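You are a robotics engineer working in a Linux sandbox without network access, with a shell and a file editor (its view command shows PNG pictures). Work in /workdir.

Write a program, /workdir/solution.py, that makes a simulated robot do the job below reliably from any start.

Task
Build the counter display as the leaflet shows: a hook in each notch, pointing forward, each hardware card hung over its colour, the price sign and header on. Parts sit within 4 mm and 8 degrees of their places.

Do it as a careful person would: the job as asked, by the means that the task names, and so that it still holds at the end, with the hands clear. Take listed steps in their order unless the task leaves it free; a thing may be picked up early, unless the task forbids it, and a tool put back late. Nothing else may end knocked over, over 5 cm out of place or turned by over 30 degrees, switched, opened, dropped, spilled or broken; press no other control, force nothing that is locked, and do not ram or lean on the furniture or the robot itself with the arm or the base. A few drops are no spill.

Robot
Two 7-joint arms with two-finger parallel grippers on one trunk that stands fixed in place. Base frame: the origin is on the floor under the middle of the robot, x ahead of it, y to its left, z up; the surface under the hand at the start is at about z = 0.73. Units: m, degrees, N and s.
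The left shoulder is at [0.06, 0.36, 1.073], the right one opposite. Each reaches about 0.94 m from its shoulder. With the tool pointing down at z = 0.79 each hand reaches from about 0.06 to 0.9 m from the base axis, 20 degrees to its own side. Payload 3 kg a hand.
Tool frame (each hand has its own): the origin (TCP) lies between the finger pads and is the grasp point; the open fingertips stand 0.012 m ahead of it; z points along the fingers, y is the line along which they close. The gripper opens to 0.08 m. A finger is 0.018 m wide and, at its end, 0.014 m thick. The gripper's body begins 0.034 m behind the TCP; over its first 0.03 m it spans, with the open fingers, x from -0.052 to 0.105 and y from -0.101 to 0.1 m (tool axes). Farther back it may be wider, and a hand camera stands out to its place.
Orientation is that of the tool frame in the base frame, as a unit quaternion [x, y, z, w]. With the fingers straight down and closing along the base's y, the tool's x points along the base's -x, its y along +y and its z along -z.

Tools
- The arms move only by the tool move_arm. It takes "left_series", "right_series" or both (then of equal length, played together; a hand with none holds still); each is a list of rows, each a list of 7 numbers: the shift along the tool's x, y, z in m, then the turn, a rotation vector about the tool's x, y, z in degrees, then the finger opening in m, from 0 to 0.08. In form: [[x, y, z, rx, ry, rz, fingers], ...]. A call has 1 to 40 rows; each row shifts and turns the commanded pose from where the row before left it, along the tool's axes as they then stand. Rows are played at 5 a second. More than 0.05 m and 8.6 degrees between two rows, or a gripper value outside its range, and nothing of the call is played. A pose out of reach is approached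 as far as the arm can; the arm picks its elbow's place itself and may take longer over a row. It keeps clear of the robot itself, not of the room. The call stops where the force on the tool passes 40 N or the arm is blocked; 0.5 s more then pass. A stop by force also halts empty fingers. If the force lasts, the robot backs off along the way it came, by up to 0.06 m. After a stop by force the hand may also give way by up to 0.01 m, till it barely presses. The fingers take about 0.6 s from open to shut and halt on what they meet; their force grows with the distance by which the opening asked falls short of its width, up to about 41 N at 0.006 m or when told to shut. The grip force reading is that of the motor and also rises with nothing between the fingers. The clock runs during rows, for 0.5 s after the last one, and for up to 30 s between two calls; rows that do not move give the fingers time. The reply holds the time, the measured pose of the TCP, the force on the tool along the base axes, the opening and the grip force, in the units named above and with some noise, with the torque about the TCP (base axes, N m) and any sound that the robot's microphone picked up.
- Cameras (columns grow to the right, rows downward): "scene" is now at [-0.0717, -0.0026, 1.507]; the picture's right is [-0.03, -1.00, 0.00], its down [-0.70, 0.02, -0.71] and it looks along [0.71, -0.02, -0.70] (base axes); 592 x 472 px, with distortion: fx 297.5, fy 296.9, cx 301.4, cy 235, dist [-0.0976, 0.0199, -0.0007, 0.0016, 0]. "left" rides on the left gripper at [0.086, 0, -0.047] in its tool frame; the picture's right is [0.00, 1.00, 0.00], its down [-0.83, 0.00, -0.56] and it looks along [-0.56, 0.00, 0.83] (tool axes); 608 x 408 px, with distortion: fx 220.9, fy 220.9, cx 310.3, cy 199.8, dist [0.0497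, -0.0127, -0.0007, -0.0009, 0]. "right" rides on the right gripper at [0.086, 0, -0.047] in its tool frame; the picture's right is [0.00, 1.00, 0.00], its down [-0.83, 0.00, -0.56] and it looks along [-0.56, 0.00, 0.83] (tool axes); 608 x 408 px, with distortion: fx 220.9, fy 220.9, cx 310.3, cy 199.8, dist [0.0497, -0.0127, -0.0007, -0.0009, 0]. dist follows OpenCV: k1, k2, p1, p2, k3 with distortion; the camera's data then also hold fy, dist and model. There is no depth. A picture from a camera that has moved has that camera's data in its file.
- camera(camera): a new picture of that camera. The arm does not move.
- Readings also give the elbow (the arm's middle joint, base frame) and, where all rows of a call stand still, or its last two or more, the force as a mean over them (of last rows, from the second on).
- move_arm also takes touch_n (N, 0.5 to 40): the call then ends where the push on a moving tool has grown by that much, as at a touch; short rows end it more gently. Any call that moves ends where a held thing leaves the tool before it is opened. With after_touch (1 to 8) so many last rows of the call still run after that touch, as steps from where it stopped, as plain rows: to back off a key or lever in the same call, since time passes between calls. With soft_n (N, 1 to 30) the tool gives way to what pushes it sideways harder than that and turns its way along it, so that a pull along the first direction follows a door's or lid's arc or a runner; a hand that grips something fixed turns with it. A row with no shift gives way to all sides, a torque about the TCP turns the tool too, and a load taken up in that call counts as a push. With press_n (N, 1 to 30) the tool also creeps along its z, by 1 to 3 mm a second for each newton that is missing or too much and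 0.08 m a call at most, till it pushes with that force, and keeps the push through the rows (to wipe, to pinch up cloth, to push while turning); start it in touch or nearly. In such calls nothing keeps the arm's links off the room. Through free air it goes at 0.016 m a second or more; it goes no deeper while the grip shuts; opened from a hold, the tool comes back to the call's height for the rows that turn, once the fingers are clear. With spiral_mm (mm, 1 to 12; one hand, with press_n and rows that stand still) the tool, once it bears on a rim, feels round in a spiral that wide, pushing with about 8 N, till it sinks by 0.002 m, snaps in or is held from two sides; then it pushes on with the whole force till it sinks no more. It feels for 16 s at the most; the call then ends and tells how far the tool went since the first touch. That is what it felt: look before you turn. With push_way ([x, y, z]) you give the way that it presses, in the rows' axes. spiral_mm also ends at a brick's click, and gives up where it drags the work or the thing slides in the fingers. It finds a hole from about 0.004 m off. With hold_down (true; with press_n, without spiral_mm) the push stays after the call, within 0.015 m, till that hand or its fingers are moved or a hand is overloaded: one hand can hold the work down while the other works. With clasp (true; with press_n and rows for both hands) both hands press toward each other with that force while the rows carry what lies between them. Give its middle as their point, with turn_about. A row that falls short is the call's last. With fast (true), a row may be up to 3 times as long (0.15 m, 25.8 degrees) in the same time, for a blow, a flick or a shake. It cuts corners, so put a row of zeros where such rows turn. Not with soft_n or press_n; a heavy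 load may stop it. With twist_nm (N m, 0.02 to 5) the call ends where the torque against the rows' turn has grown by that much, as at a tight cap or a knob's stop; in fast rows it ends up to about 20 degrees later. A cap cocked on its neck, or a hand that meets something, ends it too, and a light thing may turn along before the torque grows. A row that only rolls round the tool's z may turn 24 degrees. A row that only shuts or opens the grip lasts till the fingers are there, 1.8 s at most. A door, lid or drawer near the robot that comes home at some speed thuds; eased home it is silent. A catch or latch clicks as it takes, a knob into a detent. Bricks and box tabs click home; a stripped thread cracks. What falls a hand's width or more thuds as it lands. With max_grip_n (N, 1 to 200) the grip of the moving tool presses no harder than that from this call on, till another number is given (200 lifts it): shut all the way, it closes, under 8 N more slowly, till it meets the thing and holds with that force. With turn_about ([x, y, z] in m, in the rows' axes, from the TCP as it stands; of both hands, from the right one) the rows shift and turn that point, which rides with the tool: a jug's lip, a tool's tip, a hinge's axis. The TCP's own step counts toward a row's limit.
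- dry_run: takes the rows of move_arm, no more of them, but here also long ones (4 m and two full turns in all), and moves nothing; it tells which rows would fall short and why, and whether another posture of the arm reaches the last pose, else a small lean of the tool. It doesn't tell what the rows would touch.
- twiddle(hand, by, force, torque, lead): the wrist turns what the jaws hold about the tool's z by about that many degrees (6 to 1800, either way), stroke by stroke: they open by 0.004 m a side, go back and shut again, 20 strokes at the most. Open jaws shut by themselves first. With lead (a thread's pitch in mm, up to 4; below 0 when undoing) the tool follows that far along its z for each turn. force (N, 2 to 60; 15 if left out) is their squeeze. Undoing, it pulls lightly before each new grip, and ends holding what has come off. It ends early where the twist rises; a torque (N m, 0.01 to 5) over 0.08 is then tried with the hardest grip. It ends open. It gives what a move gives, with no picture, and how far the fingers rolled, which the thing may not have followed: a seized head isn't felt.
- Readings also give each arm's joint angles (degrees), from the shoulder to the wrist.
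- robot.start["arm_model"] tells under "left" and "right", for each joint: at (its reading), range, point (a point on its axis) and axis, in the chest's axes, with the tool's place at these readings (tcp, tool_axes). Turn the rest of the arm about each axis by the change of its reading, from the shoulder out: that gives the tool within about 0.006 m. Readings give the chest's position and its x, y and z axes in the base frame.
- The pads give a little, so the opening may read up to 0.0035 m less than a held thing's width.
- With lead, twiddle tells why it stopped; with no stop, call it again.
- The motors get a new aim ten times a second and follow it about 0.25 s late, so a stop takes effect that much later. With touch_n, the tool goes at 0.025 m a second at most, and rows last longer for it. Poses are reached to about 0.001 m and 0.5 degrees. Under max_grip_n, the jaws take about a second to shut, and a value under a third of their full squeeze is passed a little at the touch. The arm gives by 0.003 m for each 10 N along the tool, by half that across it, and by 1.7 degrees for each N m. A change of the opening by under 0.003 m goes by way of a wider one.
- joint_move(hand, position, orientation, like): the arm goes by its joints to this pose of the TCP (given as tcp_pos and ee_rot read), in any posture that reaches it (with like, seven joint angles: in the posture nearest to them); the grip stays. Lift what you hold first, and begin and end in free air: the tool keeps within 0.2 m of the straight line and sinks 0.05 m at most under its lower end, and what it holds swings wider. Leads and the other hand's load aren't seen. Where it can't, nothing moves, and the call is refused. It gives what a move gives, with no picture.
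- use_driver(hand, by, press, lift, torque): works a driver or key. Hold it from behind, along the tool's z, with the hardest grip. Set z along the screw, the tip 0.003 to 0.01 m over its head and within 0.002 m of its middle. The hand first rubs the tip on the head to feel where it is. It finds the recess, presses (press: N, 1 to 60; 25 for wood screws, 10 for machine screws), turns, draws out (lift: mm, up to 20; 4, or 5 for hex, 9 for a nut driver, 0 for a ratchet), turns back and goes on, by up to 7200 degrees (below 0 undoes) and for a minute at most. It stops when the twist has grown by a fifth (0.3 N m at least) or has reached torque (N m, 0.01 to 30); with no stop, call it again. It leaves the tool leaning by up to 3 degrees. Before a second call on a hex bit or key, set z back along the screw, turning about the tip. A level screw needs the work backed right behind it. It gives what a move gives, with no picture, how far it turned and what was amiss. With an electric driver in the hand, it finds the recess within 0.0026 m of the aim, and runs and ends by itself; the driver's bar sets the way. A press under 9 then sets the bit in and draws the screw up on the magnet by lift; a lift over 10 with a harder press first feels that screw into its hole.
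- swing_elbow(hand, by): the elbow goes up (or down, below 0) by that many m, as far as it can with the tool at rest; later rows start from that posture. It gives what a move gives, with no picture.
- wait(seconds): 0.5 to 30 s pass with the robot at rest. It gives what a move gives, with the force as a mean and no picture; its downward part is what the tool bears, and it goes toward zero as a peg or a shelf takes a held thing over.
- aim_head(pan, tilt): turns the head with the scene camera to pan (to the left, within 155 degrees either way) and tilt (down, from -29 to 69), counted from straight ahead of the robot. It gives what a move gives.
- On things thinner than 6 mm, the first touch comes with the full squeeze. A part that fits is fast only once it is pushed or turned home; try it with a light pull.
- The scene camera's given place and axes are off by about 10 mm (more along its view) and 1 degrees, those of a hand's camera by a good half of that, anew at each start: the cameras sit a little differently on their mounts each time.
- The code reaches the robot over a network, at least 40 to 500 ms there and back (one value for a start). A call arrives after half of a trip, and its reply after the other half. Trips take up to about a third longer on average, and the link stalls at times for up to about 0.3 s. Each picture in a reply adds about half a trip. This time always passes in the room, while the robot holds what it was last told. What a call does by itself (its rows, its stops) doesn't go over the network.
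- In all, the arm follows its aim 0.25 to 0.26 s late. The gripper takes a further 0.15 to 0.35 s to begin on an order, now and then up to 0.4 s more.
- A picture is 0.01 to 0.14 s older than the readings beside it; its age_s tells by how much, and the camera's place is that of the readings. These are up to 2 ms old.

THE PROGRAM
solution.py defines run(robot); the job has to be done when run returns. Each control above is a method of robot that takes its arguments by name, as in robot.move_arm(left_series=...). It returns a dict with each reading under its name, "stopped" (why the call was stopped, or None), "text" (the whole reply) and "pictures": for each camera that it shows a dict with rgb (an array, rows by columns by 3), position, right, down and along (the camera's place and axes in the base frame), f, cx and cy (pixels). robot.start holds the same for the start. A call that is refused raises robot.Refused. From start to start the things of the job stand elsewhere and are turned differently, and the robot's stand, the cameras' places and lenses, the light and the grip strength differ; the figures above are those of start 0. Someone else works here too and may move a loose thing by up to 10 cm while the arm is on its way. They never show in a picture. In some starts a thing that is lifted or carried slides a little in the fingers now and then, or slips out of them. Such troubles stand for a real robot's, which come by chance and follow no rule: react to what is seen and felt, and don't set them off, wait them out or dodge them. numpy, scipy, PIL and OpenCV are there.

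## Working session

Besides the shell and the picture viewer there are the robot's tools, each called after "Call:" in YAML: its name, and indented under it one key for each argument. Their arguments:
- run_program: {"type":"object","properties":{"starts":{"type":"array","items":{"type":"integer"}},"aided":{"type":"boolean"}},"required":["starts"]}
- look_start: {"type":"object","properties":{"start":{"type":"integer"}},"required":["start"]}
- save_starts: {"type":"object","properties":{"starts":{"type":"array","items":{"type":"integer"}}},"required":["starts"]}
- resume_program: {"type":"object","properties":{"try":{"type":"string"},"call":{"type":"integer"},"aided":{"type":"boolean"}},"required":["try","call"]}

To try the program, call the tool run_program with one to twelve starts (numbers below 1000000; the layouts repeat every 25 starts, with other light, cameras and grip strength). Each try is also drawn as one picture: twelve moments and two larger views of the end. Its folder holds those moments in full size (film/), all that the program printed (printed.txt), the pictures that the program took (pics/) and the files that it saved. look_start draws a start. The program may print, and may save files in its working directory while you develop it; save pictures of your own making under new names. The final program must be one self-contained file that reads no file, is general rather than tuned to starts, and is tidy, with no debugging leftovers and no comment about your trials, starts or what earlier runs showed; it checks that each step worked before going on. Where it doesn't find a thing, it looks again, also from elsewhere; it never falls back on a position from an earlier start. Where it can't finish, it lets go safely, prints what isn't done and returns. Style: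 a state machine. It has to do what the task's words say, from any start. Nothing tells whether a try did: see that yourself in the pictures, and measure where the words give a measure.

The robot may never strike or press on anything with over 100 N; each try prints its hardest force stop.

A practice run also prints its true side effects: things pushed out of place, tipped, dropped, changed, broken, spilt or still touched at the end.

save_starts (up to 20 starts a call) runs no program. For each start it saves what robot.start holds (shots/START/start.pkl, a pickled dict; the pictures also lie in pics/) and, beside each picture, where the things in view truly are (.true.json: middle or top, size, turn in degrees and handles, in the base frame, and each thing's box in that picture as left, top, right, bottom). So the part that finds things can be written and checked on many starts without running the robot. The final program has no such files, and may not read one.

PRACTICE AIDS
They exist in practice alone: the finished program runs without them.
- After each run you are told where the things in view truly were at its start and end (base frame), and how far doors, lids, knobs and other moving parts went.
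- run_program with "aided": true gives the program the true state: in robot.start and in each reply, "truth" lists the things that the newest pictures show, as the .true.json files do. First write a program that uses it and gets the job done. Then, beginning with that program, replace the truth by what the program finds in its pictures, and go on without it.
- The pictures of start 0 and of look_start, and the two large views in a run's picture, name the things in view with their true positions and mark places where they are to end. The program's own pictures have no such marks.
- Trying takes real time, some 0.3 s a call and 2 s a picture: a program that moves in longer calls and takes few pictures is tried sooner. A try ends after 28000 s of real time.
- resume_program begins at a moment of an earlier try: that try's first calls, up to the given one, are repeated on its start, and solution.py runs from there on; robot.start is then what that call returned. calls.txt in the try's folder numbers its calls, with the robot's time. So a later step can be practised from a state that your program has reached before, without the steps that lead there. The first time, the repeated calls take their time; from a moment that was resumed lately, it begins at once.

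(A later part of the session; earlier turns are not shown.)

```bash
cd /workdir && ls src dev && wc -l src/*.py && free -m
```

```text
dev:
__pycache__
ba.py
c1.py
c2.py
c3.py
c4.py
cal.pkl
col.pkl
common.py
cv.py
data.py
ev.py
exp1.py
exp2.py
explib.py
f1.py
f2.py
f3.py
f4.py
f5.py
f6.py
f7.py
fake.py
he005.pkl
k1.py
k2.py
k3.py
kin0.py
lay0.pkl
lay1.pkl
lay10.pkl
lay11.pkl
lay13.pkl
lay16.pkl
lay19.pkl
lay2.pkl
lay21.pkl
lay23.pkl
lay3.pkl
lay4.pkl
lay5.pkl
lay6.pkl
lay8.pkl
m0.py
m1.py
m2.pkl
m2.py
m3.py
mock.py
o1.py
o2.py
opts.json
s1.py
s2.py
sn.py
t_d2.py
t_dbg.py
t_far.py
t_far2.py
t_ik.py
t_kit.py
t_plan.py
t_why.py
tracer.py
viz.py
whole.py

src:
a_geom.py
b_kin.py
c_shape.py
d_kit.py
e_view.py
f_world.py
f_z_find.py
g_arm.py
h_plan.py
i_eyes.py
j_build.py
   112 src/a_geom.py
   109 src/b_kin.py
   180 src/c_shape.py
   189 src/d_kit.py
   257 src/e_view.py
   163 src/f_world.py
   348 src/f_z_find.py
   229 src/g_arm.py
   373 src/h_plan.py
   263 src/i_eyes.py
   280 src/j_build.py
  2503 total
               total        used        free      shared  buff/cache   available
Mem:            3984         344        3548          13         325        3640
Swap:              0           0           0
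```

```bash
cd /workdir && cat src/j_build.py
```

```text
# ---------------------------------------------------------------- the job

State = enum.Enum("State", "SURVEY SEARCH CHOOSE APPROACH GRIP LIFT ROUTE CARRY WATCH ALIGN INSERT SET_DOWN RELEASE "
                           "VERIFY RECOVER INSPECT FINISH DONE")

MOST_SETBACKS, MOST_TROUBLES, MOST_SEARCHES, MOST_ROUTES = 24, 40, 4, 6
NUDGES = np.array([(0, 0), (0, 0), (1, 0), (-1, 0), (0, 1), (0, -1), (2, 0), (-2, 0), (1, 1), (-1, -1), (1, -1), (-1, 1)]) * 1.2


class Builder:
    """The state machine. Each state is a method that does one step, checks it and names the next state."""

    def __init__(self, robot):
        self.world = World()
        self.rig = Rig(robot, self.world)
        self.eyes, self.strategy = Eyes(self.rig), Strategy(self.rig)
        self.plan = self.leg = self.way_out = None
        self.surveys = self.searches = self.troubles = self.routes = self.nudges = 0
        self.inspected = False

    def run(self, state=State.SURVEY):
        while state is not State.DONE:
            try:
                state = getattr(self, state.name.lower())()
            except Trouble as trouble:
                print(f"{state.name.lower()}: {trouble}")
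                self.troubles += 1
                state = State.DONE if state is State.FINISH else State.RECOVER if self.troubles < MOST_TROUBLES else State.FINISH
        undone = [place.name for place in self.world.places if not place.part]
        print("Not done: " + ", ".join(undone) if undone else "The display is built.")

    @property
    def arm(self):
        return self.leg.arm

    @property
    def part(self):
        return self.leg.part

    @property
    def place(self):
        return self.leg.destination.place

    def survey(self):
        for arm in self.rig.arms:
            arm.park()
        self.surveys += 1
        look = self.eyes.first_survey if self.world.leaflet.pose is None else self.eyes.survey
        look(scatter=0.05 * (self.surveys > 1))
        return State.CHOOSE

    def search(self):
        """Seek the lost parts: first round where they were last seen, then all over the table."""
        self.searches += 1
        lost = [part for part in self.world.parts if part.pose is None and part.last_seen is not None and not part.missing]
        if self.searches > 1 or not lost:
            return State.SURVEY
        self.eyes.look_around(apply(lost[0].last_seen, lost[0].shape.middle))
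        return State.CHOOSE

    def choose(self):
        self.leg = None
        lost = [part for part in self.world.parts if part.pose is None and not part.missing]
        if lost and self.searches < MOST_SEARCHES:
            return State.SEARCH
        for part in lost:
            part.missing = True
        self.searches = self.routes = self.nudges = 0
        due = next((place for place in self.world.places if not place.part and place.carried()
                    and place.setbacks < MOST_SETBACKS), None)
        if due is None:
            return State.FINISH if self.inspected else State.INSPECT
        errand = self.strategy.errand(due)
        due.setbacks += 1 if errand else MOST_SETBACKS // 2
        if not errand:
            return State.SURVEY
        self.plan, self.leg = errand
        self.inspected = False
        return State.APPROACH

    def missed(self, why):
        self.part.misses.append(self.leg.grip.takes[0])
        return Trouble(f"the {self.part.name} {why}")

    def approach(self):
        """Bring the open hand up to the part, and see that the part is where it was thought to be."""
        arm, part, grip, expected = self.arm, self.part, self.leg.grip, self.part.pose
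        arm.other.park()
        postures, costs = arm.reach(site_of(self.world, part).paths(grip.takes), self.world.obstacles(part))
        if not np.isfinite(costs[0]):
            raise self.missed("is out of reach")
        arm.fingers(grip.spans[0] + 2 * FINGER_SPARE)
        arm.travel(postures[0, 0])
        self.eyes.glance(arm)
        self.eyes.locate(part, busy=arm)
        if part.pose is None or not within(part.miss(expected), 0.0035, 6):
            self.world.take_stock()
            return State.CHOOSE
        arm.other.park()
        if arm.feel(part.pose @ grip.takes[0] @ shift(z=-0.028)):
            raise self.missed("is not free to be taken")
        self.eyes.shoot(arm).play = 0.1
        if not self.eyes.confirm(part, least=-0.6) or not within(part.miss(expected), 0.005, 9):
            raise self.missed("is not where it was")
        return State.GRIP

    def grip(self):
        arm, part, grip = self.arm, self.part, self.leg.grip
        target = part.pose @ grip.takes[0]
        if arm.feel(target @ shift(z=-0.004)) or arm.feel(target, step=0.0013, force=3):
            if (inv(target) @ arm.pose)[2, 3] < -0.003:
                raise self.missed("is not free to be taken")
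            arm.glide(arm.pose @ shift(z=-0.0004))
        else:
            arm.settle(target, 0.0005)
        arm.fingers(0)
        width = arm.width
        if not -0.0037 < width - grip.widths[0] < 0.002 or width < 0.4 * grip.widths[0]:
            arm.fingers(max(grip.spans[0], width) + 2 * FINGER_SPARE)
            raise self.missed(f"is not in the fingers as it should be: they stand at {1000 * width:.1f} mm")
        self.way_out = site_of(self.world, part).way
        self.world.vacate(part)
        arm.hold(part, grip, grip.poses[0] @ shift(z=(inv(target) @ arm.pose)[2, 3]))
        return State.LIFT

    def lift(self):
        start = self.arm.pose
        if self.arm.feel(*[moved(start, offset) for offset in self.way_out], force=10):
            self.arm.feel(start)
            self.arm.release()
            raise self.missed("is caught on something")
        self.eyes.check_hold(self.arm)
        return State.ROUTE

    def route(self):
        """See where the part can go as it now sits in the fingers; after many attempts, any free spot will do."""
        self.routes += 1
        planner = self.strategy.planner(self.part)
        errand = first_of([functools.partial(planner.onward, self.leg.destination), self.plan] * (self.routes <= MOST_ROUTES)
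                          + [planner.anywhere] * (self.routes <= MOST_ROUTES + 3))
        if not errand:
            self.let_go(self.arm)
            raise Trouble(f"there is nowhere to bring the {self.part.name}")
        self.leg = errand[1]
        return State.CARRY

    def carry(self):
        self.arm.other.park()
        self.arm.travel(self.leg.postures[-1])
        if not within(self.eyes.check_hold(self.arm), 0.003, 5):
            return State.ROUTE
        return State.WATCH if self.place else State.SET_DOWN

    def watch(self):
        """Let the other hand look on while the part goes in."""
        arm, site = self.arm, self.leg.destination
        room = sum((arm.links(q) + arm.hand().carried(T) for q, T in zip(self.leg.postures, site.paths(arm.grip.poses)[0])), Boxes())
        self.eyes.watch(arm, site, room)
        return State.ALIGN if within(self.eyes.check_hold(arm, self.place), 0.003, 5) else State.ROUTE

    def tool_for(self, offset):
        """The tool's pose with the held part at this offset from its seat, and nudged as it is to be by now."""
        nudge = NUDGES[self.nudges % len(NUDGES)] @ np.diag(self.place.play)[self.place.play > 0]
        return self.part.nearest(self.world.seat(self.place) @ pose(offset + nudge)) @ self.arm.grip.poses[0]

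    def back_out(self, way):
        """Draw the part out of its place along what is left of this way."""
        depth = np.linalg.norm(self.arm.pose[:3, 3] - self.tool_for(0)[:3, 3])
        self.arm.feel(*[self.tool_for(offset) for offset in way if np.linalg.norm(offset) > depth], force=15)

    def align(self):
        """Line the part up with its place by sight, just before it would touch."""
        arm, mouth = self.arm, self.place.way[-2]
        if not arm.feel(self.tool_for(mouth)):
            arm.settle(self.tool_for(mouth))
            if within(self.eyes.check_hold(arm, self.place), 0.003, 5):
                arm.settle(self.tool_for(mouth))
                return State.INSERT
        self.back_out(self.place.way)
        return State.ROUTE

    def insert(self):
        """Feel the part in, and see that it is in; if it meets a rim, try a little to the side."""
        arm, place = self.arm, self.place
        arm.feel(*[self.tool_for(offset) for offset in (*place.way[-3::-1], Z * (place.drop or -0.004))], step=0.0015, force=4)
        if gap(arm.pose, self.tool_for(Z * place.drop))[0] < 0.0045:
            self.eyes.check_hold(arm, place)
            if within(self.part.miss(self.world.seat(place) @ shift(z=place.drop)), 0.0045, 7):
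                return State.RELEASE
        self.back_out(place.way[:-1])
        self.nudges += 1
        if self.nudges >= len(NUDGES):
            raise self.missed("does not go into its place")
        return State.ALIGN

    def set_down(self):
        target = self.leg.destination.pose @ self.arm.grip.poses[0]
        if not self.arm.feel(moved(target, 0.005 * Z), force=3):
            self.arm.feel(moved(target, -0.015 * Z), step=0.0013, force=2.5)
        return State.RELEASE

    def release(self):
        self.arm.release()
        if self.arm.withdraw(STANDOFF):
            raise Trouble("the hand has met something as it drew back")
        return State.VERIFY

    def verify(self):
        """See that the part has come to rest where it should."""
        part, place, let_go = self.part, self.place, self.part.pose
        self.eyes.glance(self.arm)
        if place:
            part.pose = part.nearest(self.world.seat(place))
            self.eyes.gauge(place, {})
        self.eyes.locate(part, let_go)
        if part.pose is None:
            raise Trouble(f"the {part.name} is not where it was let go")
        if place:
            place.tries += 1
            well = self.eyes.sits_well(part, place, place.tries < 3)
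            if not well:
                self.eyes.look_at_part(part)
                well = self.eyes.sits_well(part, place, place.tries < 3)
            self.world.take_stock()
            place.part = part if well and place.carried() else None
            if not place.part:
                print(f"the {part.name} sits badly and is taken again")
        return State.CHOOSE

    def recover(self):
        """Get the hands free, with any part set down, and have a fresh look."""
        leg = self.leg
        if leg and leg.arm.load:
            if self.place:
                self.back_out(self.place.way)
            leg.arm.feel(moved(leg.arm.pose, 0.02 * Z))
            self.routes = max(self.routes, MOST_ROUTES)
            return State.ROUTE
        self.leg = None
        if self.world.leaflet.pose is None:
            return State.SURVEY
        if leg and not leg.arm.parked_now():
            leg.arm.withdraw(0.05)
            if leg.part.pose is not None:
                self.eyes.look_around(leg.part.middle)
        return State.CHOOSE

    def let_go(self, arm):
        """Lower the held part till it touches, and open the fingers."""
        part = arm.load
        arm.feel(moved(arm.pose, Z * (TABLE_HEIGHT - apply(part.pose, part.shape.corners)[:, 2].min())), force=3)
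        arm.release()
        self.world.lose(part)

    def inspect(self):
        """Look the finished display over."""
        self.eyes.views = []
        for side in (1, 1, -1, -1):
            self.eyes.look_at(apply(self.world.board, [(0.04, side * y, z) for y in (0.03, 0.1, 0.15) for z in (0.05, 0.13, 0.19)]), 0.22)
        self.eyes.update([place.part for place in self.world.places if place.part])
        for place in self.world.places:
            if place.part and place.kind is CARD and not self.eyes.sits_well(place.part, place, strictly=False):
                place.part = None
        self.inspected = True
        return State.CHOOSE

    def finish(self):
        for arm in self.rig.arms:
            if arm.load:
                self.let_go(arm)
                arm.withdraw(STANDOFF)
        for arm in self.rig.arms:
            arm.park()
        return State.DONE


def run(robot):
    Builder(robot).run()
```

```bash
cd /workdir && cat src/i_eyes.py
```

```text
# ---------------------------------------------------------------- looking

# Where the left camera stands, what it looks at (mm, in the board's frame) and where its picture's down points.
HIGH_VIEWS = [((-250, 400, 310), (-90, 380, 0), X), ((-30, 330, 300), (20, 100, 0), -Y), ((110, 400, 330), (110, 380, 0), -X),
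              ((90, 130, 330), (70, 100, 0), -X), ((-150, 80, 330), (-120, 80, 0), -X), ((-170, 200, 300), (50, 150, 0), X),
              ((-50, 20, 300), (0, 220, 0), Y)]
CLOSE_VIEWS = [((30, 130, 170), (55, 20, 16), -Y), ((30, 20, 190), (55, 20, 16), -X), ((-20, -40, 160), (55, 40, 16), X + Y)]
SIGHT_WAYS = np.array([(turn(Z, round_about) @ turn(Y, -up))[:3, 0]
                       for up in (5, 20, 35, 50, 65, 80) for round_about in range(0, 360, 20)])
SIGHT_FRAMES = np.array([[frame(0, -way, np.cross(way, Z)) @ turn(Z, roll) for roll in range(0, 360, 45)] for way in SIGHT_WAYS])


class Eyes:
    """Takes pictures and keeps the world in step with them; `views` holds those since a part was last moved."""

    def __init__(self, rig):
        self.rig, self.world, self.views = rig, rig.world, []
        pictures = rig.readings["pictures"]
        self.lenses = {camera: Lens(picture) for camera, picture in pictures.items()}
        self.mounts = {arm: inv(arm.pose) @ given_pose(pictures[arm.side]) for arm in rig.arms}
        self.random = np.random.default_rng(0)

    def picture(self, camera, blockers):
        view = View(self.rig.robot.camera(camera=camera)["pictures"][camera], self.lenses[camera], blockers)
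        view.weigh_colours(self.world.drawn())
        return view

    def shoot(self, arm):
        view = self.picture(arm.side, finger_boxes(arm.width).carried(arm.pose) + arm.other.body())
        self.views = self.views[-19:] + [view]
        return view

    def glance(self, arm):
        """Fresh views: from a working arm, whose readings set the frame, and from the other one if that is watching."""
        self.views = []
        self.shoot(arm).play = 0.1
        if not arm.other.parked_now():
            self.shoot(arm.other).play = 4

    def point(self, arm, cameras, shunned=Boxes()):
        """Bring a hand's camera to the first of these poses that the arm can get to; tells whether there was one."""
        tools = cameras @ inv(self.mounts[arm])
        tools = tools[np.isfinite(arm.chain.ease(tools))]
        obstacles = self.world.obstacles() + arm.other.body() + shunned
        batches = (some[arm.hand().gaps(some, obstacles, 0.03) > 0.018][:24] for some in np.array_split(tools, 1 + len(tools) // 50))
        reached = (arm.reach(some[:, None], obstacles) for some in batches if len(some))
        for posture in itertools.islice((q for postures, costs in reached for q in postures[costs < 2.5][:2, 0]), 4):
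            way = arm.route(posture)
            if way is not None:
                arm.follow(way)
                return True
        return False

    def tour(self, stops, scatter=0.0):
        """Take a picture with each hand from each of the stops, or from as near to it as there is room."""
        for arm in self.rig.arms:
            mirror = np.array([1, arm.outward[1], 1])
            for eye, target, down in stops:
                eye, target = apply(self.world.board, np.array([eye, target]) * mirror / 1000)
                eye += scatter * self.random.uniform(-1, 1, 3) * (1, 1, 0)
                home = unit((arm.chain.shoulder - eye) * (1, 1, 0))
                shifts = sorted((rise * Z + pull * home for rise in np.arange(0, 0.1, 0.015) for pull in np.arange(0, 0.2, 0.02)),
                                key=np.linalg.norm)
                if self.point(arm, np.array([frame(eye + v, target - eye - v, np.cross(down * mirror, target - eye - v))
                                             for v in shifts])):
                    self.shoot(arm)
            arm.park()

    def vantages(self, arm, points, distance, screens, across):
        """Camera poses and their merits, the best first: from where the points are in sight and have not been seen yet.

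        `across` is a line along which a look would tell most, if there is one."""
        middle = points.mean(0)
        earlier = [view.eye - middle for view in self.views if view.project(middle)[1]]
        novelty = [min([angle(way, other) for other in earlier if np.linalg.norm(other) < 1.6 * distance] + [50]) / 50
                   for way in SIGHT_WAYS]
        in_sight = [1 - screens.hide(points, middle + distance * way).mean() for way in SIGHT_WAYS]
        merits = 3 * np.array(in_sight) + 1.5 * np.array(novelty) + 0.5 * SIGHT_WAYS[:, 2] + np.abs(SIGHT_WAYS @ across)
        further = np.array([1, 1.25, 1.55])[:, None, None]
        cameras = (SIGHT_FRAMES @ np.array([shift(z=-distance * factor) for factor in further.ravel()])[:, None, None])
        cameras = moved(cameras.reshape(-1, 4, 4), middle)
        tools = cameras @ inv(self.mounts[arm])
        merits = (np.broadcast_to(merits[:, None] - 1.5 * further, (3, *SIGHT_FRAMES.shape[:2])).ravel() + arm.chain.ease(tools)
                  + 0.15 * np.einsum("nij,ij->n", tools[:, :3, :3], arm.pose[:3, :3])
                  - np.linalg.norm(tools[:, :3, 3] - arm.pose[:3, 3], axis=1))
        order = np.argsort(-merits)[:900]
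        return cameras[order], merits[order]

    def look_at(self, points, distance, part=None, busy=None):
        """Take one more picture of the points, which may lie on a part; a busy arm stays where it is meanwhile."""
        screens = (self.world.drawn(part) + (busy.body() if busy else Boxes())).grown(-0.002)
        options = [(arm, *self.vantages(arm, points, distance, screens, 0 * Z)) for arm in self.rig.arms if arm is not busy]
        for arm, cameras, _ in sorted(options, key=lambda option: -option[2][0]):
            if not busy:
                arm.other.park()
            if self.point(arm, cameras, busy.body().grown(0.02) if busy else Boxes()):
                self.shoot(arm)
                break

    def look_at_part(self, part, busy=None):
        self.look_at(part.marks(), 0.12 + 0.4 * np.ptp(part.shape.corners), part, busy)

    def watch(self, arm, site, room):
        """Bring the other hand's camera to where it sees the held part and its site, but keeps out of the room."""
        part = arm.load
        screens = (self.world.drawn(part) + arm.body()).grown(-0.002)
        cameras, _ = self.vantages(arm.other, np.vstack([part.marks(), part.marks(site.pose)]),
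                                   0.15 + 0.3 * np.ptp(part.shape.corners), screens, arm.pose[:3, 1])
        self.point(arm.other, cameras, room.grown(0.015))

    def find_board(self):
        """Find the plinth roughly: with the head's camera, turned this way and that, or else with a hand's."""
        level = TABLE_HEIGHT - BOARD.low[2] + (PLINTH_TOP + 1) / 1000
        for pan, tilt in ((0, 45), (0, 35), (20, 45), (-20, 45), (0, 58)):
            self.rig.ask("aim_head", pan=pan, tilt=tilt)
            found = find_patches(self.picture("scene", Boxes()), level)
            if found:
                return found[0]
        for arm, ahead in itertools.product(self.rig.arms, (0.75, 0.6, 0.9)):
            eye, target = np.array([0.45, 0, 1.15]) + 0.1 * arm.outward, np.array([ahead, 0, level])
            arm.other.park()
            found = self.point(arm, frame(eye, target - eye, -Y)[None]) and find_patches(self.shoot(arm), level)
            if found:
                return found[0]
        raise Trouble("the plinth is nowhere to be seen")

    def calibrate(self, roughly):
        """Find where the board lies and how the hands' cameras sit, from the plinth in all the views."""
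        if roughly:
            level = apply(self.world.board, Z * (PLINTH_TOP + 1) / 1000)[2]
            sightings = [(view, *patch) for view in self.views for found in [find_patches(view, level)] if found for patch in found[1]]
            if min(sum(view.lens is self.lenses[arm.side] for view, _, _ in sightings) for arm in self.rig.arms) < 8:
                self.world.board = None
                raise Trouble("the hands' cameras see too little of the plinth")
            self.world.board = align_patches(self.world.board, sightings)
        plinth = Guess(PLINTH, self.world.board, spread_of(5, (0.01, 0.01, 1)))
        adjust([plinth], self.views, self.world.shown(), lenses=[self.lenses[arm.side] for arm in self.rig.arms])
        self.world.board = self.world.plinth = plinth.pose
        for view in self.views:
            view.weigh_colours(self.world.drawn())

    def first_survey(self, scatter):
        """Find the board, the leaflet and the parts, and how the cameras sit."""
        if self.world.board is None:
            self.world.board = self.find_board()
        self.views = []
        self.tour(HIGH_VIEWS, scatter)
        self.calibrate(roughly=True)
        self.world.leaflet.pose = Finder(self.world, self.world.leaflet, self.views).leaflet().pose
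        doubtful = self.seek_lost()
        self.tour(CLOSE_VIEWS)
        self.calibrate(roughly=False)
        for part in self.world.known(self.world.leaflet):
            self.confirm(part)
        for part in doubtful:
            self.inspect(part)
        self.world.take_stock()

    def survey(self, scatter):
        """Look over the whole table again."""
        self.views = []
        self.tour(HIGH_VIEWS, scatter)
        self.update(self.world.known(self.world.leaflet))

    def look_around(self, point):
        """Look at the surroundings of a point, and at the board below it, from three sides."""
        self.views = []
        below = np.r_[point[:2], self.world.board[2, 3] + 0.01]
        ring = np.array([below + 0.07 * turn(Z, degrees)[:3, 0] for degrees in range(0, 360, 30)] + 4 * [point])
        for _ in range(3):
            self.look_at(ring, 0.22)
        self.update([part for part in self.world.known(self.world.leaflet) if part.solid.distance(ring).min() < 0.06])

    def update(self, parts):
        """Check those of the parts that the views show, and seek all that are lost."""
        unsure = [part for part in parts if Finder(self.world, part, self.views).shows() and not self.confirm(part)]
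        doubtful = self.seek_lost()
        for part in unsure:
            self.locate(part)
        for part in doubtful:
            self.inspect(part)
        self.world.take_stock()

    def confirm(self, part, *other_poses, least=0.0):
        """Whether the views bear out that the part is about where it is thought to be; if so, its pose is refined."""
        finder = Finder(self.world, part, self.views)
        guess = finder.follow(*other_poses)
        if not guess:
            return False
        doubt = guess.doubt(part.shape.corners)
        has_moved = np.linalg.norm(part.marks(guess.pose) - part.marks(), axis=1).max() > 0.003 + doubt
        if finder.trust(guess) < (1 if has_moved else least):
            return False
        if has_moved or doubt < 0.0015:
            part.pose = guess.pose
        return True

    def locate(self, part, *other_poses, busy=None):
        """Make sure where a part is: in doubt with more looks, and then by a search. It is lost if that fails."""
        for least in (0.3, 0.1):
            if self.confirm(part, *other_poses, least=least):
                return
            self.look_at_part(part, busy)
        if not self.confirm(part, *other_poses):
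            self.search(part)

    def search(self, part):
        """Seek a part all over the views; tells how far the find is to be trusted."""
        finder = Finder(self.world, part, self.views)
        seats = [self.world.seat(place) for place in self.world.places
                 if place.takes(part) and place.carried() and place.part in (None, part)]
        guess = finder.search([T for T in (part.pose, part.last_seen) if T is not None][:1] + seats + finder.seeds(10))
        if guess:
            part.pose = guess.pose
        else:
            self.world.lose(part)
        return finder.trust(guess)

    def seek_lost(self):
        """Seek the lost parts; gives the finds that are in doubt."""
        return [part for part in self.world.parts if part.pose is None and 0 < self.search(part) < 1]

    def inspect(self, part):
        """Have a closer look at a part, from two sides, and fit it afresh."""
        for _ in range(2):
            self.look_at_part(part)
        self.search(part)

    def gauge(self, place, guesses):
        """Fit the plinth, what carries a place and these guesses (by part) to the views, and the views to each other."""
        for part in (support.part for support in place.supports):
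            guesses = {**guesses, part: Guess(part.shape, part.pose, spread_of(1, 1 if part.kind is HOOK else 0.3))}
        plinth = Guess(PLINTH, self.world.board, spread_of((1.2, 1.2, 0.8), 0.15), self.world.board @ place.home)
        self.views = adjust([plinth, *guesses.values()], self.views, self.world.shown(*guesses))
        self.world.plinth = plinth.pose
        for part, guess in guesses.items():
            part.pose = guess.pose

    def check_hold(self, arm, place=None):
        """Measure how the held part sits in the fingers, and where a place is; tells how far the part has slid."""
        part, before = arm.load, arm.load.pose
        self.glance(arm)
        if place:
            self.gauge(place, {})
        finder = Finder(self.world, part, self.views)
        guess = finder.in_hand(arm.pose, arm.grip.widths[0])
        if finder.trust(guess) > (0.5 if len(self.views) == 1 else -0.3):
            part.pose = guess.pose
        if place:
            self.gauge(place, {part: pinched(part.shape, part.pose, arm.pose, 1)})
        arm.hold(part, arm.grip, inv(part.pose) @ arm.pose)
        return part.miss(before)

    def sits_well(self, part, place, strictly):
        """Whether the views show a part in its place; strictly, with some of the tolerance to spare."""
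        self.gauge(place, {part: Finder(self.world, part, []).loosely(part.pose, 1)})
        seat = self.world.seat(place)
        if not strictly:
            return within(part.miss(seat), *TOLERANCE)
        sideways = abs(apply(inv(seat), part.middle)[1])
        return within(part.miss(seat), *np.multiply(TOLERANCE, 0.75)) and (part.kind is not POST or sideways < 0.0015)
```

```bash
cd /workdir && cat src/a_geom.py src/b_kin.py src/c_shape.py
```

```text
import copy
import enum
import functools
import itertools

import cv2
import numpy as np
from scipy.optimize import least_squares
from scipy.spatial import ConvexHull
from scipy.spatial.transform import Rotation

X, Y, Z = np.eye(3)


# ---------------------------------------------------------------- rigid motions

def unit(v):
    v = np.asarray(v, float)
    return v / np.maximum(np.linalg.norm(v, axis=-1, keepdims=True), 1e-12)


def pose(position=(0, 0, 0), rotation=None):
    T = np.eye(4)
    T[:3, 3] = position
    if rotation is not None:
        T[:3, :3] = rotation
    return T


def shift(x=0.0, y=0.0, z=0.0):
    return pose((x, y, z))


def turn(axis, degrees):
    return pose(rotation=Rotation.from_rotvec(unit(axis) * np.radians(degrees)).as_matrix())


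def twist(v):
    """Pose from a shift and a rotation vector, or a stack of them."""
    T = np.tile(np.eye(4), v.shape[:-1] + (1, 1))
    T[..., :3, :3], T[..., :3, 3] = Rotation.from_rotvec(v[..., 3:]).as_matrix(), v[..., :3]
    return T


def spread_of(shifts, turns):
    """Sizes of a twist, from mm and degrees."""
    return np.r_[np.ones(3) * shifts / 1000, np.radians(np.ones(3) * turns)]


def untwist(T):
    return np.r_[T[:3, 3], Rotation.from_matrix(T[:3, :3]).as_rotvec()]


def inv(T):
    out = np.zeros_like(T)
    out[..., :3, :3] = np.swapaxes(T[..., :3, :3], -1, -2)
    out[..., :3, 3] = -np.einsum("...ij,...j->...i", out[..., :3, :3], T[..., :3, 3])
    out[..., 3, 3] = 1
    return out


def apply(T, points):
    return np.asarray(points) @ T[:3, :3].T + T[:3, 3]


def moved(T, offset):
    """The pose shifted along the base axes."""
    out = T.copy()
    out[..., :3, 3] += offset
    return out


def gap(A, B):
    """Distance (m) and angle (degrees) between two poses."""
    cosine = (np.trace(A[:3, :3].T @ B[:3, :3]) - 1) / 2
    return float(np.linalg.norm(A[:3, 3] - B[:3, 3])), float(np.degrees(np.arccos(np.clip(cosine, -1, 1))))


def within(miss, distance, degrees):
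    return miss[0] <= distance and miss[1] <= degrees


def between(A, B, share):
    rotation = Rotation.from_matrix(A[:3, :3].T @ B[:3, :3]).as_rotvec()
    return pose(A[:3, 3] + share * (B[:3, 3] - A[:3, 3]),
                A[:3, :3] @ Rotation.from_rotvec(rotation * share).as_matrix())


def angle(a, b):
    return float(np.degrees(np.arccos(np.clip(unit(a) @ unit(b), -1, 1))))


def frame(position, z, x):
    """Pose with the given z axis whose x axis is as near as possible to x."""
    z = unit(z)
    x = unit(np.asarray(x, float) - z * (z @ x))
    return pose(position, np.column_stack([x, np.cross(z, x), z]))


def cross(a, b):
    return np.stack([a[..., 1] * b[..., 2] - a[..., 2] * b[..., 1],
                     a[..., 2] * b[..., 0] - a[..., 0] * b[..., 2],
                     a[..., 0] * b[..., 1] - a[..., 1] * b[..., 0]], -1)


def rotation_vectors(R):
    """Rotation vectors of a stack of rotation matrices."""
    v = 0.5 * np.stack([R[:, 2, 1] - R[:, 1, 2], R[:, 0, 2] - R[:, 2, 0], R[:, 1, 0] - R[:, 0, 1]], -1)
    sine = np.linalg.norm(v, axis=1)
    cosine = (np.trace(R, axis1=1, axis2=2) - 1) / 2
    return v * (np.arctan2(sine, cosine) / np.maximum(sine, 1e-9))[:, None]


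# ---------------------------------------------------------------- arm kinematics

class Chain:
    """Kinematics of one arm; every method takes a stack of postures (radians)."""

    def __init__(self, model, chest):
        axes, points = [], []
        T = chest
        for axis, point, at in zip(model["axis"], model["point"], model["at"]):
            axes.append(T[:3, :3] @ unit(axis))
            points.append(apply(T, point))
            T = T @ pose(point) @ turn(axis, -at) @ pose(-np.array(point))
        self.axes, self.points = np.array(axes), np.array(points)
        self.home = T @ pose(model["tcp"], Rotation.from_matrix(np.array(model["tool_axes"]).T).as_matrix())
        self.low, self.high = np.radians(model["range"]).T
        self.shoulder = self.points[1]
        self.skew = np.array([np.cross(np.eye(3), a) for a in self.axes])
        self.skew2 = self.skew @ self.skew
        self.inward = np.sign(self.axes[0, 2])
        elbow, wrist = self.points[[3, 5]]
        balls = [(4, elbow + share * (wrist - elbow) + side * self.axes[5], 0.062)
                 for share in (0, 0.25, 0.5, 0.75, 1) for side in ((-0.06, 0, 0.06) if share > 0.4 else (0,))]
        back = apply(self.home, (0, 0, -0.207))
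        balls += [(5, back + out * self.home[:3, 2], 0.052) for out in (-0.03, 0.01, 0.05)]
        self.ball_links, self.ball_points, self.ball_radii = map(np.array, zip(*balls))

    def links(self, Q):
        """Displacement of each link from the zero posture."""
        R = np.eye(3) + np.sin(Q)[..., None, None] * self.skew + (1 - np.cos(Q))[..., None, None] * self.skew2
        T = np.zeros(Q.shape + (4, 4))
        T[..., :3, :3] = R
        T[..., :3, 3] = self.points - np.einsum("nkij,kj->nki", R, self.points)
        T[..., 3, 3] = 1
        for k in range(1, 7):
            T[:, k] = T[:, k - 1] @ T[:, k]
        return T

    def tool(self, Q):
        return self.links(Q)[:, 6] @ self.home

    def balls(self, Q):
        """Centres of the balls that cover the forearm and the wrist."""
        L = self.links(Q)[:, self.ball_links]
        return np.einsum("nkij,kj->nki", L[..., :3, :3], self.ball_points) + L[..., :3, 3]

    def strain(self, Q):
        """Grows as joints near their stops, the arm straightens or the elbow sinks."""
        near = np.degrees(np.minimum(Q - self.low, self.high - Q))
        near[:, 3] -= 20
        elbow = self.balls(Q)[:, 0, 2] - self.shoulder[2]
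        return (np.maximum(1 - near / 30, 0) ** 2).sum(1) + np.maximum(0.08 - elbow, 0) * 3 + 0.1 * np.abs(Q[:, 2])

    def ease(self, targets):
        """A quick guess at how well the arm reaches tool poses: 0 at best, minus infinity if too far."""
        along_tool = targets[..., :3, 2]
        arm = targets[..., :3, 3] - 0.207 * along_tool - self.shoulder
        ahead = (arm * along_tool).sum(-1)
        length = np.linalg.norm(arm, axis=-1)
        stretch = np.hypot(ahead, np.sqrt(np.maximum(length ** 2 - ahead ** 2, 0)) - 0.088)
        ease = (-np.maximum(stretch - 0.66, 0) * 10 - np.maximum(-ahead / length - 0.1, 0) * 2
                - np.maximum(along_tool[..., 2] + 0.3, 0))
        return np.where((stretch < 0.717) & (ahead > -0.75 * length), ease, -np.inf)

    def seeds(self, targets):
        """Several elbow-up postures to start from for each target: (targets, seeds, joints)."""
        way = targets[:, :3, 3] - 0.2 * targets[:, :3, 2] - self.shoulder
        Q = np.tile(np.radians([[0, 35, 0, 90, roll, 45, -45] for roll in (0, -65, 65, -135, 135)]), (len(targets), 1, 1))
        Q[..., 0] = self.inward * np.arctan2(way[:, 1], way[:, 0])[:, None]
        spins = np.radians(np.arange(-195, 110, 30))
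        trials = np.repeat(Q[:, :, None], len(spins), 2)
        trials[..., 6] = spins
        R = self.tool(trials.reshape(-1, 7))[:, :3, :3].reshape(*trials.shape[:3], 3, 3)
        Q[..., 6] = spins[np.einsum("nskij,nij->nsk", R, targets[:, :3, :3]).argmax(2)]
        return Q

    def solve(self, targets, seeds, rounds=40):
        """Postures near the seeds that reach the targets, and which of them do."""
        Q = np.array(seeds, float)
        targets = np.broadcast_to(targets, (len(Q), 4, 4))
        low, high = self.low + np.radians(5), self.high - np.radians(5)
        low[3], high[5] = np.radians((35, 125))
        lever = 0.25
        live = np.arange(len(Q))
        reached = np.zeros(len(Q), bool)
        for _ in range(rounds):
            q = Q[live] = np.clip(Q[live], low, high)
            L = self.links(q)
            T = L[:, 6] @ self.home
            spin = rotation_vectors(targets[live, :3, :3] @ T[:, :3, :3].transpose(0, 2, 1))
            error = np.hstack([targets[live, :3, 3] - T[:, :3, 3], lever * spin])
            size = np.linalg.norm(error, axis=1)
            reached[live] = size < 2e-4
            going = size >= 2e-4
            if not going.any():
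                break
            live, q, L, T, error, size = (a[going] for a in (live, q, L, T, error, size))
            axes = np.einsum("nkij,kj->nki", L[..., :3, :3], self.axes)
            points = np.einsum("nkij,kj->nki", L[..., :3, :3], self.points) + L[..., :3, 3]
            J = np.concatenate([cross(axes, T[:, None, :3, 3] - points), lever * axes], 2)
            damping = (1e-5 + 0.05 * size ** 2)[:, None, None] * np.eye(6)
            free = np.ones_like(q)
            for _ in range(2):
                W = J * free[..., None]
                step = (W @ np.linalg.solve(W.transpose(0, 2, 1) @ W + damping, error[..., None]))[..., 0]
                free = free * ~(((q <= low) & (step < 0)) | ((q >= high) & (step > 0)))
            Q[live] = q + step * np.minimum(1, 0.5 / np.maximum(np.abs(step).max(1, keepdims=True), 1e-9))
        return Q, reached


# ---------------------------------------------------------------- solids

Paint = enum.IntEnum("Paint", "ANY BOARD TABLE TEAL ORANGE BROWN WHITE BLACK STEEL RED YELLOW BLUE GREEN DIGITS ROBOT",
                     start=0)


def box(x, y, z):
    """Middle and half size (m) of a box given by its extents in mm; one number means plus and minus."""
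    spans = np.array([(-s, s) if np.isscalar(s) else sorted(s) for s in (x, y, z)]) / 1000
    return spans.mean(1), (spans[:, 1] - spans[:, 0]) / 2


def tube(x, y, outer, inner, z):
    """The four walls of an upright rectangular tube; half sizes in mm."""
    (ox, oy), (ix, iy) = outer, inner
    return [box((x + s * ix, x + s * ox), (y - oy, y + oy), z) for s in (-1, 1)] + \
           [box((x - ox, x + ox), (y + s * iy, y + s * oy), z) for s in (-1, 1)]


def along(a, b, spacing):
    count = max(1, round(np.linalg.norm(b - a) / spacing))
    return a + (b - a) * (np.arange(count)[:, None] + 0.5) / count


def separation(A, a, B, b):
    """Gap within each pair of boxes (poses and half sizes) along its best separating axis."""
    R = A[:, :3, :3].transpose(0, 2, 1) @ B[:, :3, :3]
    t = np.einsum("nij,ni->nj", A[:, :3, :3], B[:, :3, 3] - A[:, :3, 3])
    S = np.abs(R)
    faces_a = np.abs(t) - a - np.einsum("nij,nj->ni", S, b)
    faces_b = np.abs(np.einsum("nij,ni->nj", R, t)) - b - np.einsum("nij,ni->nj", S, a)
    i, j = [1, 2, 0], [2, 0, 1]
    edges = (np.abs(t[:, j, None] * R[:, i] - t[:, i, None] * R[:, j])
             - a[:, i, None] * S[:, j] - a[:, j, None] * S[:, i]
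             - b[:, None, i] * S[:, :, j] - b[:, None, j] * S[:, :, i])
    sine = np.sqrt(np.maximum(1 - R ** 2, 1e-9))
    edges = np.where(sine > 0.05, edges / sine, -1).reshape(-1, 9)
    return np.hstack([faces_a, faces_b, edges]).max(1)


class Boxes:
    """A set of boxes, for distances and lines of sight."""

    def __init__(self, poses=(), halves=(), paints=Paint.ANY):
        self.poses = np.array(poses, float).reshape(-1, 4, 4)
        self.halves = np.array(halves, float).reshape(-1, 3)
        self.paints = np.zeros(len(self.halves), int) + paints

    def __add__(self, other):
        return Boxes(np.concatenate([self.poses, other.poses]), np.concatenate([self.halves, other.halves]),
                     np.concatenate([self.paints, other.paints]))

    def __len__(self):
        return len(self.halves)

    def only(self, which):
        return Boxes(self.poses[which], self.halves[which], self.paints[which])

    def grown(self, by):
        return Boxes(self.poses, self.halves + by, self.paints)

    def carried(self, T):
        return Boxes(T @ self.poses, self.halves, self.paints)

    def corners(self):
        signs = np.array(list(itertools.product((-1, 1), repeat=3)))
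        return (signs * self.halves[:, None]) @ self.poses[:, :3, :3].transpose(0, 2, 1) + self.poses[:, None, :3, 3]

    def gaps(self, poses, other, most):
        """Least gap to the other boxes when these are carried to each of the poses, capped at `most`."""
        least = np.full(len(poses), float(most))
        if not len(poses) or not len(self) or not len(other):
            return least
        mine = (poses[:, None] @ self.poses).reshape(-1, 4, 4)
        halves = np.tile(self.halves, (len(poses), 1))
        extent = np.einsum("nij,nj->ni", np.abs(mine[:, :3, :3]), halves) + most
        low, high = mine[:, :3, 3] - extent, mine[:, :3, 3] + extent
        corners = other.corners()
        their_low, their_high = corners.min(1), corners.max(1)
        near = np.flatnonzero(((their_low < high.max(0)) & (their_high > low.min(0))).all(1))
        close = np.ones((len(mine), len(near)), bool)
        for k in range(3):
            close &= (low[:, k, None] < their_high[near, k]) & (high[:, k, None] > their_low[near, k])
        n, m = np.nonzero(close)
        np.minimum.at(least, n // len(self), separation(mine[n], halves[n], other.poses[near[m]], other.halves[near[m]]))
        return least

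    def local(self, points):
        """Each point in the frame of each box: (points, boxes, 3)."""
        R = self.poses[:, :3, :3]
        flat = points @ R.transpose(1, 0, 2).reshape(3, -1)
        return flat.reshape(len(points), -1, 3) - np.einsum("bi,bij->bj", self.poses[:, :3, 3], R)

    def distances(self, points):
        """Signed distance of each point from each box."""
        d = np.abs(self.local(points)) - self.halves
        out = np.maximum(d, 0)
        deepest = np.maximum(np.maximum(d[..., 0], d[..., 1]), d[..., 2])
        return np.sqrt(np.einsum("pbi,pbi->pb", out, out)) + np.minimum(deepest, 0)

    def distance(self, points):
        if not len(self) or not len(points):
            return np.ones(len(points))
        return np.concatenate([self.distances(some).min(1) for some in np.array_split(points, 1 + len(points) * len(self) // 100000)])

    def hide(self, points, eye):
        """Which points lie behind a box as seen from the eye."""
        if not len(self) or not len(points):
            return np.zeros(len(points), bool)
        start = self.local(points)
        way = self.local(eye[None]) - start
        way[np.abs(way) < 1e-9] = 1e-9
        a, b = (-self.halves - start) / way, (self.halves - start) / way
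        enter, leave = np.minimum(a, b).max(2), np.maximum(a, b).min(2)
        return ((enter < leave) & (leave > 0) & (enter < 1)).any(1)


def boxes_of(*boxes, paint=Paint.ANY):
    return Boxes([pose(middle) for middle, _ in boxes], [half for _, half in boxes], paint)


def painted(groups):
    return sum((boxes_of(*boxes, paint=paint) for paint, boxes in groups.items()), Boxes())


class Shape:
    """A rigid thing made of painted boxes, steel rods and clear boxes, with prints and lines on it.

    It holds points on its edges (with their tangents) and on its skin (with their normals and paints)."""

    def __init__(self, bodies, prints=(), lines=(), rods=(), clear=(), spacing=0.003):
        self.opaque, prints = painted(bodies), painted(dict(prints))
        rods = [(np.array(a) / 1000, np.array(b) / 1000, r / 1000) for a, b, r in rods]
        bars = Boxes([frame((a + b) / 2, b - a, Y) for a, b, _ in rods],
                     [(r, r, np.linalg.norm(b - a) / 2) for a, b, r in rods], Paint.STEEL)
        self.solid = self.opaque + bars + boxes_of(*clear)
        self.shown = self.opaque + bars + prints
        edges = [self.box_edges(T[:3, 3], half, spacing) for T, half in zip(self.opaque.poses, self.opaque.halves)]
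        edges = np.concatenate(edges)
        edges = [edges[np.unique(np.round(edges / 1e-4), axis=0, return_index=True)[1]]]
        rims = [(a, b, side * r) for a, b, r in rods for side in (-1, 1)]
        for a, b, r in [(np.array(a) / 1000, np.array(b) / 1000, 0) for a, b in lines] + rims:
            points = along(a, b, spacing)
            edges.append(np.c_[points, np.tile(unit(b - a), (len(points), 1)), np.full(len(points), r)])
        edges = np.concatenate(edges)
        self.points, self.tangents, self.radii = edges[:, :3], edges[:, 3:6], edges[:, 6]
        self.spacing = spacing
        self.skin, self.normals, self.paints, self.area = self.scatter(3000)
        corners = self.solid.corners().reshape(-1, 3)
        self.corners = corners[ConvexHull(corners).vertices]
        self.low, self.high = self.corners.min(0), self.corners.max(0)
        self.middle = (self.low + self.high) / 2

    def box_edges(self, middle, half, spacing):
        """Points on those edges of one box that are also edges of the whole."""
        found = []
        for k in range(3):
            t, u, v = np.roll(np.eye(3), -k, 0)
            for su, sv in itertools.product((-1, 1), repeat=2):
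                corner = middle + half * (su * u + sv * v)
                points = along(corner - half * t, corner + half * t, spacing)
                filled = sum(self.opaque.distance(points + 5e-5 * (a * u + b * v)) < 1e-9
                             for a, b in itertools.product((-1, 1), repeat=2))
                points = points[filled % 2 == 1]
                found.append(np.c_[points, np.tile(t, (len(points), 1)), np.zeros(len(points))])
        return np.concatenate(found)

    def scatter(self, count):
        """Points strewn over the outer faces, with their normals and paints, and the area that each stands for."""
        random = np.random.default_rng(0)
        halves = self.shown.halves
        areas = 8 * halves.prod(1, keepdims=True) / halves
        which, axis = np.divmod(random.choice(areas.size, count, p=areas.ravel() / areas.sum()), 3)
        normals = np.eye(3)[axis] * random.choice((-1, 1), (count, 1))
        points = np.where(normals == 0, random.uniform(-1, 1, (count, 3)), normals) * halves[which]
        R, middles = self.shown.poses[which, :3, :3], self.shown.poses[which, :3, 3]
        points, normals = np.einsum("nij,nj->ni", R, points) + middles, np.einsum("nij,nj->ni", R, normals)
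        outer = self.shown.distance(points + 5e-5 * normals) > 0
        return points[outer], normals[outer], self.shown.paints[which][outer], areas.sum() / count
```

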